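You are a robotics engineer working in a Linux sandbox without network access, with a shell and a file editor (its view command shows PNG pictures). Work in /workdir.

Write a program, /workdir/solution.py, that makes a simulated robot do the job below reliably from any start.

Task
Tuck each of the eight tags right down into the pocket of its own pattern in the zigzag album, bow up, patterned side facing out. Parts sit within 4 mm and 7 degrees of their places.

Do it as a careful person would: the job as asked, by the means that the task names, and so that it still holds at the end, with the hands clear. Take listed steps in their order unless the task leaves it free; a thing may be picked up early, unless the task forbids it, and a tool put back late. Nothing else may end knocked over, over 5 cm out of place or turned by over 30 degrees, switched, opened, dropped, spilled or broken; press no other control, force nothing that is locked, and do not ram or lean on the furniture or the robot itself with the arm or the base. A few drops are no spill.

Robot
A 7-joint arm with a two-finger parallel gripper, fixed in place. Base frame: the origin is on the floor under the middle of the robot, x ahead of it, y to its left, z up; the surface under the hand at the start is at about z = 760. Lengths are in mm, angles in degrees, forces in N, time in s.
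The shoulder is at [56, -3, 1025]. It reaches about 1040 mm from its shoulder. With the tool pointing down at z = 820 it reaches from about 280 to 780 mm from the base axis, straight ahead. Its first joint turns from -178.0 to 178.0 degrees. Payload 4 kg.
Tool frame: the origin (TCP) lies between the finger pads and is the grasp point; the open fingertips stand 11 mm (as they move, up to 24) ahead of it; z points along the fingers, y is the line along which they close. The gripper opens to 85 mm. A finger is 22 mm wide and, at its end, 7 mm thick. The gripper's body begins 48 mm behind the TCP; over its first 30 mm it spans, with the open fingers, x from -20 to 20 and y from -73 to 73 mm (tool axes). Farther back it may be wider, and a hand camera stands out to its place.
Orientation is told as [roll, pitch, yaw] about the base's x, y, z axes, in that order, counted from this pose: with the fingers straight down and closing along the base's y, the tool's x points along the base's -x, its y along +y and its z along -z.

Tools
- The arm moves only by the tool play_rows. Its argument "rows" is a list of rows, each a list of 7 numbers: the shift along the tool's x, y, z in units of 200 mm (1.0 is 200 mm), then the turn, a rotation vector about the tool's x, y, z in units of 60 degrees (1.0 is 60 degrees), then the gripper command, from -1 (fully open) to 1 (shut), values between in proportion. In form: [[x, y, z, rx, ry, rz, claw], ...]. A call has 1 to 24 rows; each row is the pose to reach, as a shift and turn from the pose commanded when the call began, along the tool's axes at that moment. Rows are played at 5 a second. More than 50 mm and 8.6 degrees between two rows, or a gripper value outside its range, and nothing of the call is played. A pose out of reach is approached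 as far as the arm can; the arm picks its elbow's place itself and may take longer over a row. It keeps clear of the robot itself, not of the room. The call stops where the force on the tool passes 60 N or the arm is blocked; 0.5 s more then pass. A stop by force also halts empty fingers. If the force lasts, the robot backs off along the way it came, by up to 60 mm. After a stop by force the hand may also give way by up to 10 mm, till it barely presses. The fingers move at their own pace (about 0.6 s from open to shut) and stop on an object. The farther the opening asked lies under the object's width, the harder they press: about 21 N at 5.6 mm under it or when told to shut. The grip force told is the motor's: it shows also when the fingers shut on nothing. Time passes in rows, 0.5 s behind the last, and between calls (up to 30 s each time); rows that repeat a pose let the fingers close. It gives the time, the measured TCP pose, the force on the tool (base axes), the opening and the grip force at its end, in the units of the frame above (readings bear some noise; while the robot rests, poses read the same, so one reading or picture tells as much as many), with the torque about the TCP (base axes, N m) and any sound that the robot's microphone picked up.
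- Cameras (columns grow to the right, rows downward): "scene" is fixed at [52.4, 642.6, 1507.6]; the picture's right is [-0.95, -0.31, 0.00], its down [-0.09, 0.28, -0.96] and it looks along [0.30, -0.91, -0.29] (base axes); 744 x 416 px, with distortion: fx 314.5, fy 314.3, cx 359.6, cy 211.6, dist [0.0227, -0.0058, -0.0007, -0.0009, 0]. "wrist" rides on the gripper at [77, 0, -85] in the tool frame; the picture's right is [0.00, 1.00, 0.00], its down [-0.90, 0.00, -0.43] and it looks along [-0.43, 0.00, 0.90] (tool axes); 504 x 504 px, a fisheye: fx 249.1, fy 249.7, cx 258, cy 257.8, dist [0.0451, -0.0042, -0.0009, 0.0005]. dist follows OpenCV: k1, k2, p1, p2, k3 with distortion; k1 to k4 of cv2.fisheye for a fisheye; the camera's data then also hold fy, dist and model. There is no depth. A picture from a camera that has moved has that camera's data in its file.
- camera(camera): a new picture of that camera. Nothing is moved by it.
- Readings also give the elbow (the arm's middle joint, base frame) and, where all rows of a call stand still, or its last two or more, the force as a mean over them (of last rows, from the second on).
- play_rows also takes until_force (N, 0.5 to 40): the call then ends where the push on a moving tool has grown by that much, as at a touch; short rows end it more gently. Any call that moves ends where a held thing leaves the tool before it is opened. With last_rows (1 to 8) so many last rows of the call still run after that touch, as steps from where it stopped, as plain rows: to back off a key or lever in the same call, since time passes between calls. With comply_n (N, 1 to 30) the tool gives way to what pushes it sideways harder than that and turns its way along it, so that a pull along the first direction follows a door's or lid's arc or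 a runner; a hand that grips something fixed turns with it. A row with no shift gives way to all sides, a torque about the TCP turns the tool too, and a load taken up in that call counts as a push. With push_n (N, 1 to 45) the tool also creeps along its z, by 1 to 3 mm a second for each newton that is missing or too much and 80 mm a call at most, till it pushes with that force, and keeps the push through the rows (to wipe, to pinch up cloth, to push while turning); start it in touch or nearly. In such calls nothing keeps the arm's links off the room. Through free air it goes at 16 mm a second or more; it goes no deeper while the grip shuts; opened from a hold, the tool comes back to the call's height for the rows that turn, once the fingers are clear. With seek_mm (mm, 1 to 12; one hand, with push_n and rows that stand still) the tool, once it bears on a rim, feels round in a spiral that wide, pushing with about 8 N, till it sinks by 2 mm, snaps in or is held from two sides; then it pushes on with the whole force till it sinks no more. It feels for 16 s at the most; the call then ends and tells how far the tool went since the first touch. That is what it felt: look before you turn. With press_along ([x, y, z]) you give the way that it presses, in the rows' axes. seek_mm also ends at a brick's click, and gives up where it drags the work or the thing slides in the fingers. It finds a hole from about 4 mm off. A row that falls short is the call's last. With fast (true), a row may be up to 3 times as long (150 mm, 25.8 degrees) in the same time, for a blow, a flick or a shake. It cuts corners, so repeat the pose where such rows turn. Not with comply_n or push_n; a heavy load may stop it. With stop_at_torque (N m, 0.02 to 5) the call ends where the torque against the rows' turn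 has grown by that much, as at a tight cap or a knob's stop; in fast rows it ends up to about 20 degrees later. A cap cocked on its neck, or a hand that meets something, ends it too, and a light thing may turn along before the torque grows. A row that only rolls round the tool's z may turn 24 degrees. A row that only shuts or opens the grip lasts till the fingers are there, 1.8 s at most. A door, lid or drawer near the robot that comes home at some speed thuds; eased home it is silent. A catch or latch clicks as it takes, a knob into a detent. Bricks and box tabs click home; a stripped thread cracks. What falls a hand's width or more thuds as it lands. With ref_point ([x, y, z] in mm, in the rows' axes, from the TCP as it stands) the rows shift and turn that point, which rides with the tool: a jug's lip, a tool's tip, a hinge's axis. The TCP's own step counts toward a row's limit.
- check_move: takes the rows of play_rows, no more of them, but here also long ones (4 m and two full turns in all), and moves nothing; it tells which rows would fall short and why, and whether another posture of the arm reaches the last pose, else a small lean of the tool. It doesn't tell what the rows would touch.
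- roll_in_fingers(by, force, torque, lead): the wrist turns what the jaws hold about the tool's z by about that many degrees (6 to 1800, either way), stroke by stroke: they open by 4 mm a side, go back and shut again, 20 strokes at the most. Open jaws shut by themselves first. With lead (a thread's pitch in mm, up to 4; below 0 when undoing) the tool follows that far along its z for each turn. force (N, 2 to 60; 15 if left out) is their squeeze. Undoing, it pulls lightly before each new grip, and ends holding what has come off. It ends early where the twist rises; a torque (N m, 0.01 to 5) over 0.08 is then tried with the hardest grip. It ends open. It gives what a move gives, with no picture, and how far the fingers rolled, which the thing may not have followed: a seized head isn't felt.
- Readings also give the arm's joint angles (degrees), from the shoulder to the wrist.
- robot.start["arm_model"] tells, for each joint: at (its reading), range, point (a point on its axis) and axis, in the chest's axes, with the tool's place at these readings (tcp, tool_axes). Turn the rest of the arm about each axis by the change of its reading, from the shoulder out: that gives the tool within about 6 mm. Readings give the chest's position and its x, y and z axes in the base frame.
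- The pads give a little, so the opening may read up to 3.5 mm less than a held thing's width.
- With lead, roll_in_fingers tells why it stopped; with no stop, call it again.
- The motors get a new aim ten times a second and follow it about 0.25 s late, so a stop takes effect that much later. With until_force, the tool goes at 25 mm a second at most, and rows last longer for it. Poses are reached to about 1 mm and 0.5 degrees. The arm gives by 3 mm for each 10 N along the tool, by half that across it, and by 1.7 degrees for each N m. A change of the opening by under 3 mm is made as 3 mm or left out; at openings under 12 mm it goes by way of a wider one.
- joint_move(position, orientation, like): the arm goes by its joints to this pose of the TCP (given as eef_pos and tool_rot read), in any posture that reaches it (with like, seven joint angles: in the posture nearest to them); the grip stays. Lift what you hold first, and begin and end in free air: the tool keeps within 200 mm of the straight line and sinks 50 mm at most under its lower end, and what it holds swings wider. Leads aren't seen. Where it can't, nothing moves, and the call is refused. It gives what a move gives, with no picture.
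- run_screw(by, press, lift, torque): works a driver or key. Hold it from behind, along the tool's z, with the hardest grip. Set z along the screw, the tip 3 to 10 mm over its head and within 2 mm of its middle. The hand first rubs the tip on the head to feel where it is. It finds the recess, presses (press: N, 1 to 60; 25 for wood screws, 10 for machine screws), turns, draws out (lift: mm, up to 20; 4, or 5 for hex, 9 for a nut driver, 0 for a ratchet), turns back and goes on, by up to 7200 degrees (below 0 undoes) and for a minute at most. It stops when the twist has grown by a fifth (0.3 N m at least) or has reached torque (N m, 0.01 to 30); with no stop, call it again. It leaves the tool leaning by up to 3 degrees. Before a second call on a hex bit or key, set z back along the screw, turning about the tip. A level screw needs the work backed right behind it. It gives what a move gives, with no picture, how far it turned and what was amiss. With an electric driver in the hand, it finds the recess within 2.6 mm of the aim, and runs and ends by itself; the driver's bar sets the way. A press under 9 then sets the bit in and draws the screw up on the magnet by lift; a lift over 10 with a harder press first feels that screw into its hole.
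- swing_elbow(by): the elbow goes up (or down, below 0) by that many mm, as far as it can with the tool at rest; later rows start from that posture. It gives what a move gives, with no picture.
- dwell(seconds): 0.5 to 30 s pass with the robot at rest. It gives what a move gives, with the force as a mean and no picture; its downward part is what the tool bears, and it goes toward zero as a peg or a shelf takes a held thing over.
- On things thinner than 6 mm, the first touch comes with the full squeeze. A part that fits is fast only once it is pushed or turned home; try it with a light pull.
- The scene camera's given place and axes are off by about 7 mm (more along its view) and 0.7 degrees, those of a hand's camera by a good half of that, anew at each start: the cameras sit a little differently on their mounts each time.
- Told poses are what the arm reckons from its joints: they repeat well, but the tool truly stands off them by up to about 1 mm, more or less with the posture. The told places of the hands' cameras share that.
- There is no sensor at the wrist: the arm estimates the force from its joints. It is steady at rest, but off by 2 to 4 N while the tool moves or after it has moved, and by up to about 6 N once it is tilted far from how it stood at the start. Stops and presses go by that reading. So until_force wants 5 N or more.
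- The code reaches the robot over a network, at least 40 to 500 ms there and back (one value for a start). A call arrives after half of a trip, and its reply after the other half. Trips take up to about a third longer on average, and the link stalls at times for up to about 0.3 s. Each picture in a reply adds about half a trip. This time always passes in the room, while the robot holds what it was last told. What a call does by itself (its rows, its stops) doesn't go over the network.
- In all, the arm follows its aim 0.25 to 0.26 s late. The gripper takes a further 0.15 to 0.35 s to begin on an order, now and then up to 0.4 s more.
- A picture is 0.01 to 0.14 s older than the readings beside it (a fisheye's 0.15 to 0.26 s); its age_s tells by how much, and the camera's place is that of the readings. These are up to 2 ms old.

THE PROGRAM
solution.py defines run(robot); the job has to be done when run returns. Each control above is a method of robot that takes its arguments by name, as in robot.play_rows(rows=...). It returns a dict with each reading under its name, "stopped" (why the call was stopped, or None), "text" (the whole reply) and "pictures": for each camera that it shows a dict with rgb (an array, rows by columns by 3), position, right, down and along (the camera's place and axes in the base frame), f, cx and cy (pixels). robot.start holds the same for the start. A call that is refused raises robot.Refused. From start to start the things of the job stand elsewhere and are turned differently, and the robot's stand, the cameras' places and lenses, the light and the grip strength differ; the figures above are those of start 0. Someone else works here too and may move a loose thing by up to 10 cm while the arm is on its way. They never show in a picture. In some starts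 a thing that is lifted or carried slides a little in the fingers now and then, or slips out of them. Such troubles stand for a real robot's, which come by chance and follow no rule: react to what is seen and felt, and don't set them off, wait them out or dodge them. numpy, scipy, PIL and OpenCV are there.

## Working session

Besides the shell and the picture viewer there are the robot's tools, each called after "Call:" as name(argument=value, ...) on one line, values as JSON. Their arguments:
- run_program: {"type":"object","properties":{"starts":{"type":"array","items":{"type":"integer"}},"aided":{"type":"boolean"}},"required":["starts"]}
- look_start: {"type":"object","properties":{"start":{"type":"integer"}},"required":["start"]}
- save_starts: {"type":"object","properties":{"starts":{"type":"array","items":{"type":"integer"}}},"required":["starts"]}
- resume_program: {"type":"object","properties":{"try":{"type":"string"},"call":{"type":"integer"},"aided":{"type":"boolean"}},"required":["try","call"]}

Start 0 reads:
clock: 0.0
eef_pos: [294.2, -320.7, 1105.7]
tool_rot: [-0.1, 0.0, 0.0]
contact_force: [0.0, 0.0, 0.0]
torque: [0.0, 0.0, 0.0]
gripper_width: 85.1
gripper_force: 0.0
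joint angles: [-53.7, 11.4, 0.4, 82.6, 0.0, 86.0, -125.8]
elbow: [105.0, -69.9, 1436.7]
chest position: [0.1, 0.2, 1024.8]
chest axes: [[1.0, 0.0002, 0.0], [-0.0002, 1.0, 0.0], [0.0, 0.0, 1.0]]
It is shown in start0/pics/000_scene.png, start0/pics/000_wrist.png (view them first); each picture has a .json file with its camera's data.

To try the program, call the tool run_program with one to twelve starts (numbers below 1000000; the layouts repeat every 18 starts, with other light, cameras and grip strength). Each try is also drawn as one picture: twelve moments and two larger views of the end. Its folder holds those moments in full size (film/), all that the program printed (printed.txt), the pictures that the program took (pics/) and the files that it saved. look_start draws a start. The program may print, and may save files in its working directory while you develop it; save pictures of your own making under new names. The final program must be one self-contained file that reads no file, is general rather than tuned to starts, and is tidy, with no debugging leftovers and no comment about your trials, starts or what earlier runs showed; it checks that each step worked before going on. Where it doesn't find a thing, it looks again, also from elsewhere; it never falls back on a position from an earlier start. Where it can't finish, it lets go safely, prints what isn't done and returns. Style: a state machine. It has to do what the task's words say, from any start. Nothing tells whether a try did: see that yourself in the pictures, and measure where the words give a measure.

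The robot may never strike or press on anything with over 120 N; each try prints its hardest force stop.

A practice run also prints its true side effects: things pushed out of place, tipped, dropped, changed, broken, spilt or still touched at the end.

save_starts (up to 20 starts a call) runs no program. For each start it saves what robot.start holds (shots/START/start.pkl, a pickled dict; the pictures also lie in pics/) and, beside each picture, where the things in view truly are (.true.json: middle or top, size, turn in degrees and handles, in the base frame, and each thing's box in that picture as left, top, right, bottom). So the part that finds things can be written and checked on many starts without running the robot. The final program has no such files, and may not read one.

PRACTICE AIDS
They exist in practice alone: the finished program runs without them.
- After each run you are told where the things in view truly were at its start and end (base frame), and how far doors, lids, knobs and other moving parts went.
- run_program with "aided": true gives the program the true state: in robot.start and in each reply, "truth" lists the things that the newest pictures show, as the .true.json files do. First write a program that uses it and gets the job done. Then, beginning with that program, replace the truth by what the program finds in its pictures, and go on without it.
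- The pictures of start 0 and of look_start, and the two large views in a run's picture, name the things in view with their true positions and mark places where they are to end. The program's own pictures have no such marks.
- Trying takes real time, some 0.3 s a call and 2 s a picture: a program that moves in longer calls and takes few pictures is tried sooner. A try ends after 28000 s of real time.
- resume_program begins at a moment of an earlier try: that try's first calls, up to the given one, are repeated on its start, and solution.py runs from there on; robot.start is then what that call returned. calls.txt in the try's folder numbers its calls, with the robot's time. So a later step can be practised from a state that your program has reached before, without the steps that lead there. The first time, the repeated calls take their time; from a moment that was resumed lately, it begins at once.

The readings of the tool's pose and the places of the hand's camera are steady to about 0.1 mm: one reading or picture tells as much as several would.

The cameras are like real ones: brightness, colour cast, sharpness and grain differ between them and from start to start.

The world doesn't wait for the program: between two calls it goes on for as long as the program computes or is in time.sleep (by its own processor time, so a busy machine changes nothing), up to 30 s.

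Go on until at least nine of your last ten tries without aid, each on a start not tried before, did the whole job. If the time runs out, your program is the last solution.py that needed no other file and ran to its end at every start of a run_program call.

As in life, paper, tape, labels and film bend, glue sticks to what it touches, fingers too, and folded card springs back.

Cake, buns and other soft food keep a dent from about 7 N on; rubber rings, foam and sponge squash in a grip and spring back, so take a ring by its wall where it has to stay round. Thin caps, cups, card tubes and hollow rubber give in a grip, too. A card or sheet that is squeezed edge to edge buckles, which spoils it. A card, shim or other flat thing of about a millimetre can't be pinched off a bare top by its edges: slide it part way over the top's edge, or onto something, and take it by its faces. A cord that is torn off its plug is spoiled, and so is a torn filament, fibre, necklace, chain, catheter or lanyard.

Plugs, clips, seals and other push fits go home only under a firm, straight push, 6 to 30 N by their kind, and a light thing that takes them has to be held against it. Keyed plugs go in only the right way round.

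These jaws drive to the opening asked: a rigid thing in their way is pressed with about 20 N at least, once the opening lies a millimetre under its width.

```bash
cd /workdir; ls -laR . | head -50; cat start0/pics/*.json; nproc; free -g; python3 -c "import cv2, numpy, scipy; print(cv2.__version__, numpy.__version__, scipy.__version__)"
```

```text
.:
total 16
drwxr-xr-x  4 agent agent 4096 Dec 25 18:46 .
drwxr-xr-x 22 root  root  4096 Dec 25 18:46 ..
drwxr-xr-x  2 agent agent 4096 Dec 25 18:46 pics
drwxr-xr-x  3 agent agent 4096 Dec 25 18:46 start0

./pics:
total 8
drwxr-xr-x 2 agent agent 4096 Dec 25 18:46 .
drwxr-xr-x 4 agent agent 4096 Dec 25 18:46 ..

./start0:
total 12
drwxr-xr-x 3 agent agent 4096 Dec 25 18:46 .
drwxr-xr-x 4 agent agent 4096 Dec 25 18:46 ..
drwxr-xr-x 2 agent agent 4096 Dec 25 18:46 pics

./start0/pics:
total 720
drwxr-xr-x 2 agent agent   4096 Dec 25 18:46 .
drwxr-xr-x 3 agent agent   4096 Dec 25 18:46 ..
-rw-r--r-- 1 agent agent    274 Jan  1  1970 000_scene.json
-rw-r--r-- 1 agent agent 382072 Jan  1  1970 000_scene.png
-rw-r--r-- 1 agent agent    272 Jan  1  1970 000_wrist.json
-rw-r--r-- 1 agent agent 335285 Jan  1  1970 000_wrist.png
{"position": [52.4, 642.6, 1507.6], "right": [-0.9498, -0.3127, 0.0], "down": [-0.0919, 0.279, -0.9559], "along": [0.2989, -0.908, -0.2937], "f": 314.5, "cx": 359.6, "cy": 211.6, "fy": 314.3, "dist": [0.0227, -0.0058, -0.0007, -0.0009, 0], "model": "radial", "age_s": 0.027}{"position": [217.5, -321.0, 1190.8], "right": [-0.0008, 1.0, -0.0006], "down": [0.9026, 0.001, 0.4306], "along": [0.4306, -0.0003, -0.9026], "f": 249.1, "cx": 258.0, "cy": 257.8, "fy": 249.7, "dist": [0.0451, -0.0042, -0.0009, 0.0005], "model": "fisheye", "age_s": 0.207}2
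               total        used        free      shared  buff/cache   available
Mem:               3           0           3           0           0           3
Swap:              0           0           0
4.12.0 2.3.5 1.16.1
```

View /workdir/start0/pics/000_scene.png

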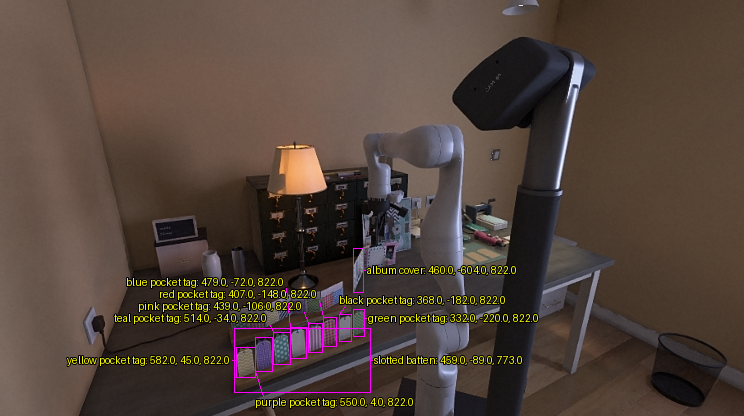

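View /workdir/start0/pics/000_wrist.png

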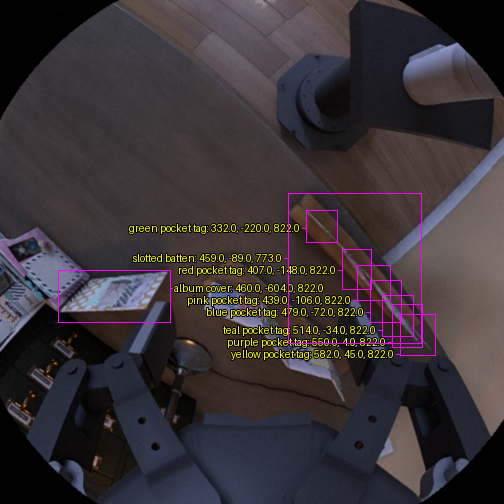

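Call:
save_starts(starts=[0,1,2,3,4,5,6,7,8,9,10,11,12,13,14,15,16,17])

```text
shots/0: start.pkl, pics/000_scene.true.json, pics/000_wrist.true.json
shots/1: start.pkl, pics/000_scene.true.json, pics/000_wrist.true.json
shots/2: start.pkl, pics/000_scene.true.json, pics/000_wrist.true.json
shots/3: start.pkl, pics/000_scene.true.json, pics/000_wrist.true.json
shots/4: start.pkl, pics/000_scene.true.json, pics/000_wrist.true.json
shots/5: start.pkl, pics/000_scene.true.json, pics/000_wrist.true.json
shots/6: start.pkl, pics/000_scene.true.json, pics/000_wrist.true.json
shots/7: start.pkl, pics/000_scene.true.json, pics/000_wrist.true.json
shots/8: start.pkl, pics/000_scene.true.json, pics/000_wrist.true.json
shots/9: start.pkl, pics/000_scene.true.json, pics/000_wrist.true.json
shots/10: start.pkl, pics/000_scene.true.json, pics/000_wrist.true.json
shots/11: start.pkl, pics/000_scene.true.json, pics/000_wrist.true.json
shots/12: start.pkl, pics/000_scene.true.json, pics/000_wrist.true.json
shots/13: start.pkl, pics/000_scene.true.json, pics/000_wrist.true.json
shots/14: start.pkl, pics/000_scene.true.json, pics/000_wrist.true.json
shots/15: start.pkl, pics/000_scene.true.json, pics/000_wrist.true.json
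shots/16: start.pkl, pics/000_scene.true.json, pics/000_wrist.true.json
shots/17: start.pkl, pics/000_scene.true.json, pics/000_wrist.true.json
```

Call:
look_start(start=1)

```text
clock: 0.0
eef_pos: [455.8, 12.4, 1064.6]
tool_rot: [0.0, 0.0, 0.1]
contact_force: [0.0, 0.0, 0.0]
torque: [0.0, 0.0, 0.0]
gripper_width: 85.1
gripper_force: 0.0
joint angles: [57.3, 33.4, 93.3, 91.1, -33.3, 90.9, -143.9]
elbow: [198.0, 193.0, 1373.0]
chest position: [0.1, 0.1, 1024.9]
chest axes: [[1.0, 0.0, 0.0], [0.0, 1.0, 0.0], [0.0, 0.0, 1.0]]
pictures: runs/002_start1/pics/000_scene.png, runs/002_start1/pics/000_wrist.png
```

```bash
cd /workdir; ls -R shots/0 runs; cat shots/0/pics/000_scene.true.json; echo; cat shots/0/pics/000_wrist.true.json; python3 -c "
import pickle
d=pickle.load(open('shots/0/start.pkl','rb'))
for k,v in d.items():
    if k=='pictures':
        for c,p in v.items(): print(c,{a:(b if a!='rgb' else b.shape) for a,b in p.items()})
    else: print(k,v)
"
```

```text
runs:
002_start1

runs/002_start1:
pics

runs/002_start1/pics:
000_scene.json
000_scene.png
000_wrist.json
000_wrist.png

shots/0:
pics
start.pkl

shots/0/pics:
000_scene.json
000_scene.png
000_scene.true.json
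000_wrist.json
000_wrist.png
000_wrist.true.json
{"time_s": 0.0, "things": [{"name": "teal pocket tag", "centre": [514.0, -34.0, 822.0], "size": [42.0, 2.0, 113.0], "yaw": -133.0, "tilt": 3, "foot_top_z": [766.0, 879.0], "box": [273, 332, 290, 364]}, {"name": "pink pocket tag", "centre": [439.0, -106.0, 822.0], "size": [42.0, 2.0, 113.0], "yaw": -133.0, "tilt": 3, "foot_top_z": [766.0, 879.0], "box": [308, 323, 322, 352]}, {"name": "yellow pocket tag", "centre": [582.0, 45.0, 822.0], "size": [42.0, 2.0, 113.0], "yaw": -133.0, "tilt": 3, "foot_top_z": [766.0, 879.0], "box": [236, 347, 255, 377]}, {"name": "black pocket tag", "centre": [368.0, -182.0, 822.0], "size": [42.0, 2.0, 113.0], "yaw": 47.0, "tilt": 3, "foot_top_z": [766.0, 879.0], "box": [339, 314, 351, 341]}, {"name": "purple pocket tag", "centre": [550.0, 4.0, 822.0], "size": [42.0, 2.0, 113.0], "yaw": -133.0, "tilt": 3, "foot_top_z": [766.0, 879.0], "box": [255, 337, 272, 371]}, {"name": "green pocket tag", "centre": [332.0, -220.0, 822.0], "size": [42.0, 2.0, 113.0], "yaw": -133.0, "tilt": 3, "foot_top_z": [766.0, 879.0], "box": [353, 309, 364, 336]}, {"name": "red pocket tag", "centre": [407.0, -148.0, 822.0], "size": [42.0, 2.0, 113.0], "yaw": -133.0, "tilt": 3, "foot_top_z": [766.0, 879.0], "box": [323, 317, 336, 346]}, {"name": "blue pocket tag", "centre": [479.0, -72.0, 822.0], "size": [42.0, 2.0, 113.0], "yaw": 47.0, "tilt": 3, "foot_top_z": [766.0, 879.0], "box": [290, 327, 306, 358]}, {"name": "album cover", "centre": [460.0, -604.0, 822.0], "handles": [[451.0, -511.0, 865.0]], "moves": "turns", "axis": [0.0, 0.0, -1.0], "pivot": [465.0, -706.0, 822.0], "now": 139.3, "shut_open": [0.0, 194.0], "box": [353, 248, 363, 292]}, {"name": "slotted batten", "centre": [459.0, -89.0, 773.0], "size": [430.0, 50.0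, 26.0], "yaw": -133.0, "tilt": 0, "foot_top_z": [760.0, 786.0], "box": [234, 328, 370, 392]}]}
{"time_s": 0.0, "things": [{"name": "teal pocket tag", "centre": [514.0, -34.0, 822.0], "size": [42.0, 2.0, 113.0], "yaw": -133.0, "tilt": 3, "foot_top_z": [766.0, 879.0], "box": [382, 295, 413, 336]}, {"name": "pink pocket tag", "centre": [439.0, -106.0, 822.0], "size": [42.0, 2.0, 113.0], "yaw": -133.0, "tilt": 3, "foot_top_z": [766.0, 879.0], "box": [357, 265, 390, 300]}, {"name": "yellow pocket tag", "centre": [582.0, 45.0, 822.0], "size": [42.0, 2.0, 113.0], "yaw": -133.0, "tilt": 3, "foot_top_z": [766.0, 879.0], "box": [400, 314, 435, 355]}, {"name": "black pocket tag", "centre": [368.0, -182.0, 822.0], "size": [42.0, 2.0, 113.0], "yaw": 47.0, "tilt": 3, "foot_top_z": [766.0, 879.0]}, {"name": "purple pocket tag", "centre": [550.0, 4.0, 822.0], "size": [42.0, 2.0, 113.0], "yaw": -133.0, "tilt": 3, "foot_top_z": [766.0, 879.0], "box": [392, 304, 422, 347]}, {"name": "green pocket tag", "centre": [332.0, -220.0, 822.0], "size": [42.0, 2.0, 113.0], "yaw": -133.0, "tilt": 3, "foot_top_z": [766.0, 879.0], "box": [306, 210, 337, 242]}, {"name": "red pocket tag", "centre": [407.0, -148.0, 822.0], "size": [42.0, 2.0, 113.0], "yaw": -133.0, "tilt": 3, "foot_top_z": [766.0, 879.0], "box": [342, 249, 371, 289]}, {"name": "blue pocket tag", "centre": [479.0, -72.0, 822.0], "size": [42.0, 2.0, 113.0], "yaw": 47.0, "tilt": 3, "foot_top_z": [766.0, 879.0], "box": [370, 280, 401, 322]}, {"name": "album cover", "centre": [460.0, -604.0, 822.0], "handles": [[451.0, -511.0, 865.0]], "moves": "turns", "axis": [0.0, 0.0, -1.0], "pivot": [465.0, -706.0, 822.0], "now": 139.3, "shut_open": [0.0, 194.0], "box": [58, 270, 170, 322]}, {"name": "slotted batten", "centre": [459.0, -89.0, 773.0], "size":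 [430.0, 50.0, 26.0], "yaw": -133.0, "tilt": 0, "foot_top_z": [760.0, 786.0], "box": [288, 193, 421, 343]}]}stopped None
text clock: 0.0
eef_pos: [294.2, -320.7, 1105.7]
tool_rot: [-0.1, 0.0, 0.0]
contact_force: [0.0, 0.0, 0.0]
torque: [0.0, 0.0, 0.0]
gripper_width: 85.1
gripper_force: 0.0
joint angles: [-53.7, 11.4, 0.4, 82.6, 0.0, 86.0, -125.8]
elbow: [105.0, -69.9, 1436.7]
chest position: [0.1, 0.2, 1024.8]
chest axes: [[1.0, 0.0002, 0.0], [-0.0002, 1.0, 0.0], [0.0, 0.0, 1.0]]
clock 0.0
eef_pos [294.2, -320.7, 1105.7]
tool_rot [-0.1, 0.0, 0.0]
contact_force [0.0, 0.0, 0.0]
torque [0.0, 0.0, 0.0]
gripper_width 85.1
gripper_force 0.0
joint angles [-53.7, 11.4, 0.4, 82.6, 0.0, 86.0, -125.8]
elbow [105.0, -69.9, 1436.7]
chest position [0.1, 0.2, 1024.8]
chest axes [[1.0, 0.0002, 0.0], [-0.0002, 1.0, 0.0], [0.0, 0.0, 1.0]]
scene {'position': array([  52.4,  642.6, 1507.6]), 'right': array([-0.9498, -0.3127,  0.    ]), 'down': array([-0.0919,  0.279 , -0.9559]), 'along': array([ 0.2989, -0.908 , -0.2937]), 'f': 314.5, 'cx': 359.6, 'cy': 211.6, 'fy': 314.3, 'dist': array([ 0.0227, -0.0058, -0.0007, -0.0009,  0.    ]), 'model': 'radial', 'age_s': 0.027, 'rgb': (416, 744, 3)}
wrist {'position': array([ 217.5, -321. , 1190.8]), 'right': array([-8.e-04,  1.e+00, -6.e-04]), 'down': array([0.9026, 0.001 , 0.4306]), 'along': array([ 4.306e-01, -3.000e-04, -9.026e-01]), 'f': 249.1, 'cx': 258.0, 'cy': 257.8, 'fy': 249.7, 'dist': array([ 0.0451, -0.0042, -0.0009,  0.0005]), 'model': 'fisheye', 'age_s': 0.207, 'rgb': (504, 504, 3)}
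arm_model {'at': [-53.73, 11.37, 0.4, 82.63, -0.04, 85.95, -125.83], 'range': [[-175.0, 175.0], [-126.0, 126.0], [-175.0, 175.0], [2.0, 145.0], [-175.0, 175.0], [-117.0, 117.0], [-175.0, 175.0]], 'point': [[60.0, 0.0, -128.4], [55.7, -3.2, 0.0], [75.1, -40.4, 206.2], [104.8, -70.1, 412.5], [231.7, -234.9, 397.9], [293.8, -320.4, 390.5], [293.9, -320.5, 223.1]], 'axis': [[0.0, 0.0, 1.0], [0.8063, 0.5915, 0.0], [-0.1166, 0.159, -0.9804], [0.8104, 0.5859, -0.0014], [-0.5844, 0.8084, 0.0698], [0.8104, 0.5859, -0.0006], [0.0, 0.001, 1.0]], 'slides': [False, False, False, False, False, False, False], 'tcp': [293.9, -320.6, 81.0], 'tool_axes': [[-1.0, -0.0006, 0.0], [-0.0006, 1.0, -0.001], [0.0, -0.001, -1.0]]}
```

View /workdir/runs/002_start1/pics/000_scene.png

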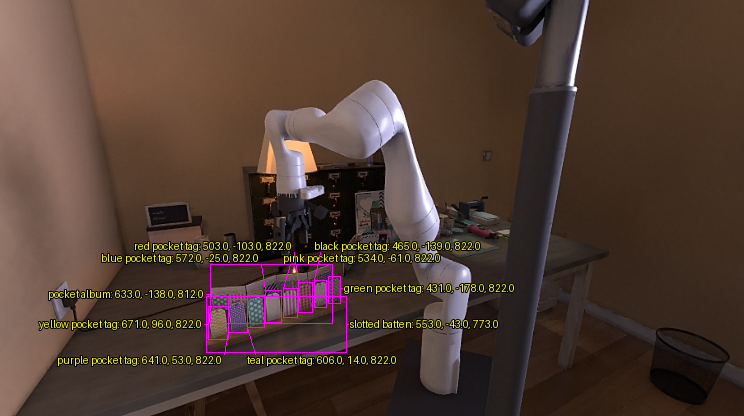

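View /workdir/runs/002_start1/pics/000_wrist.png

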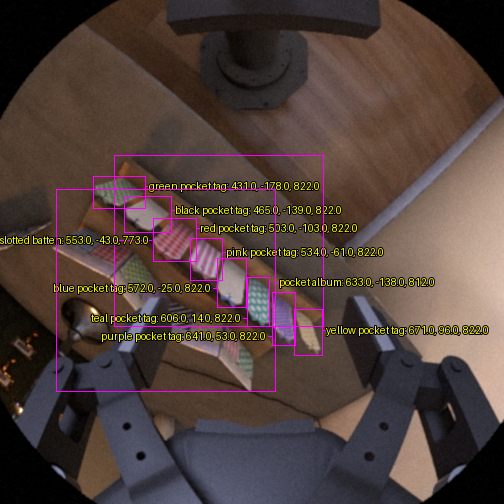

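```bash
cd /workdir; mkdir -p v; cat > tab.py <<'E'
import json,pickle,sys
for s in range(18):
    d=pickle.load(open(f'shots/{s}/start.pkl','rb'))
    T={}
    for c in ('scene','wrist'):
        for t in json.load(open(f'shots/{s}/pics/000_{c}.true.json'))['things']: T[t['name']]=t
    print('==',s,d['eef_pos'],d['tool_rot'],d['joint angles'], d['scene']['position'], d['chest position'])
    for n,t in sorted(T.items(),key=lambda x:(('tag' in x[0]),x[1]['centre'][1])):
        print('   ',n,t['centre'],t.get('size'),t.get('yaw'),t.get('tilt'),t.get('foot_top_z'), {k:v for k,v in t.items() if k not in('name','centre','size','yaw','tilt','foot_top_z','box')})
E
python3 tab.py
python3 -c "
from PIL import Image
a=Image.open('shots/1/pics/000_wrist.png').crop((40,140,340,400)).resize((1200,1040),Image.LANCZOS);a.save('v/a.png')
a=Image.open('shots/1/pics/000_scene.png').crop((180,230,380,370)).resize((1200,840),Image.LANCZOS);a.save('v/b.png')
"
```

```text
Traceback (most recent call last):
  File "/workdir/tab.py", line 7, in <module>
    print('==',s,d['eef_pos'],d['tool_rot'],d['joint angles'], d['scene']['position'], d['chest position'])
                                                               ~^^^^^^^^^
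KeyError: 'scene'
```

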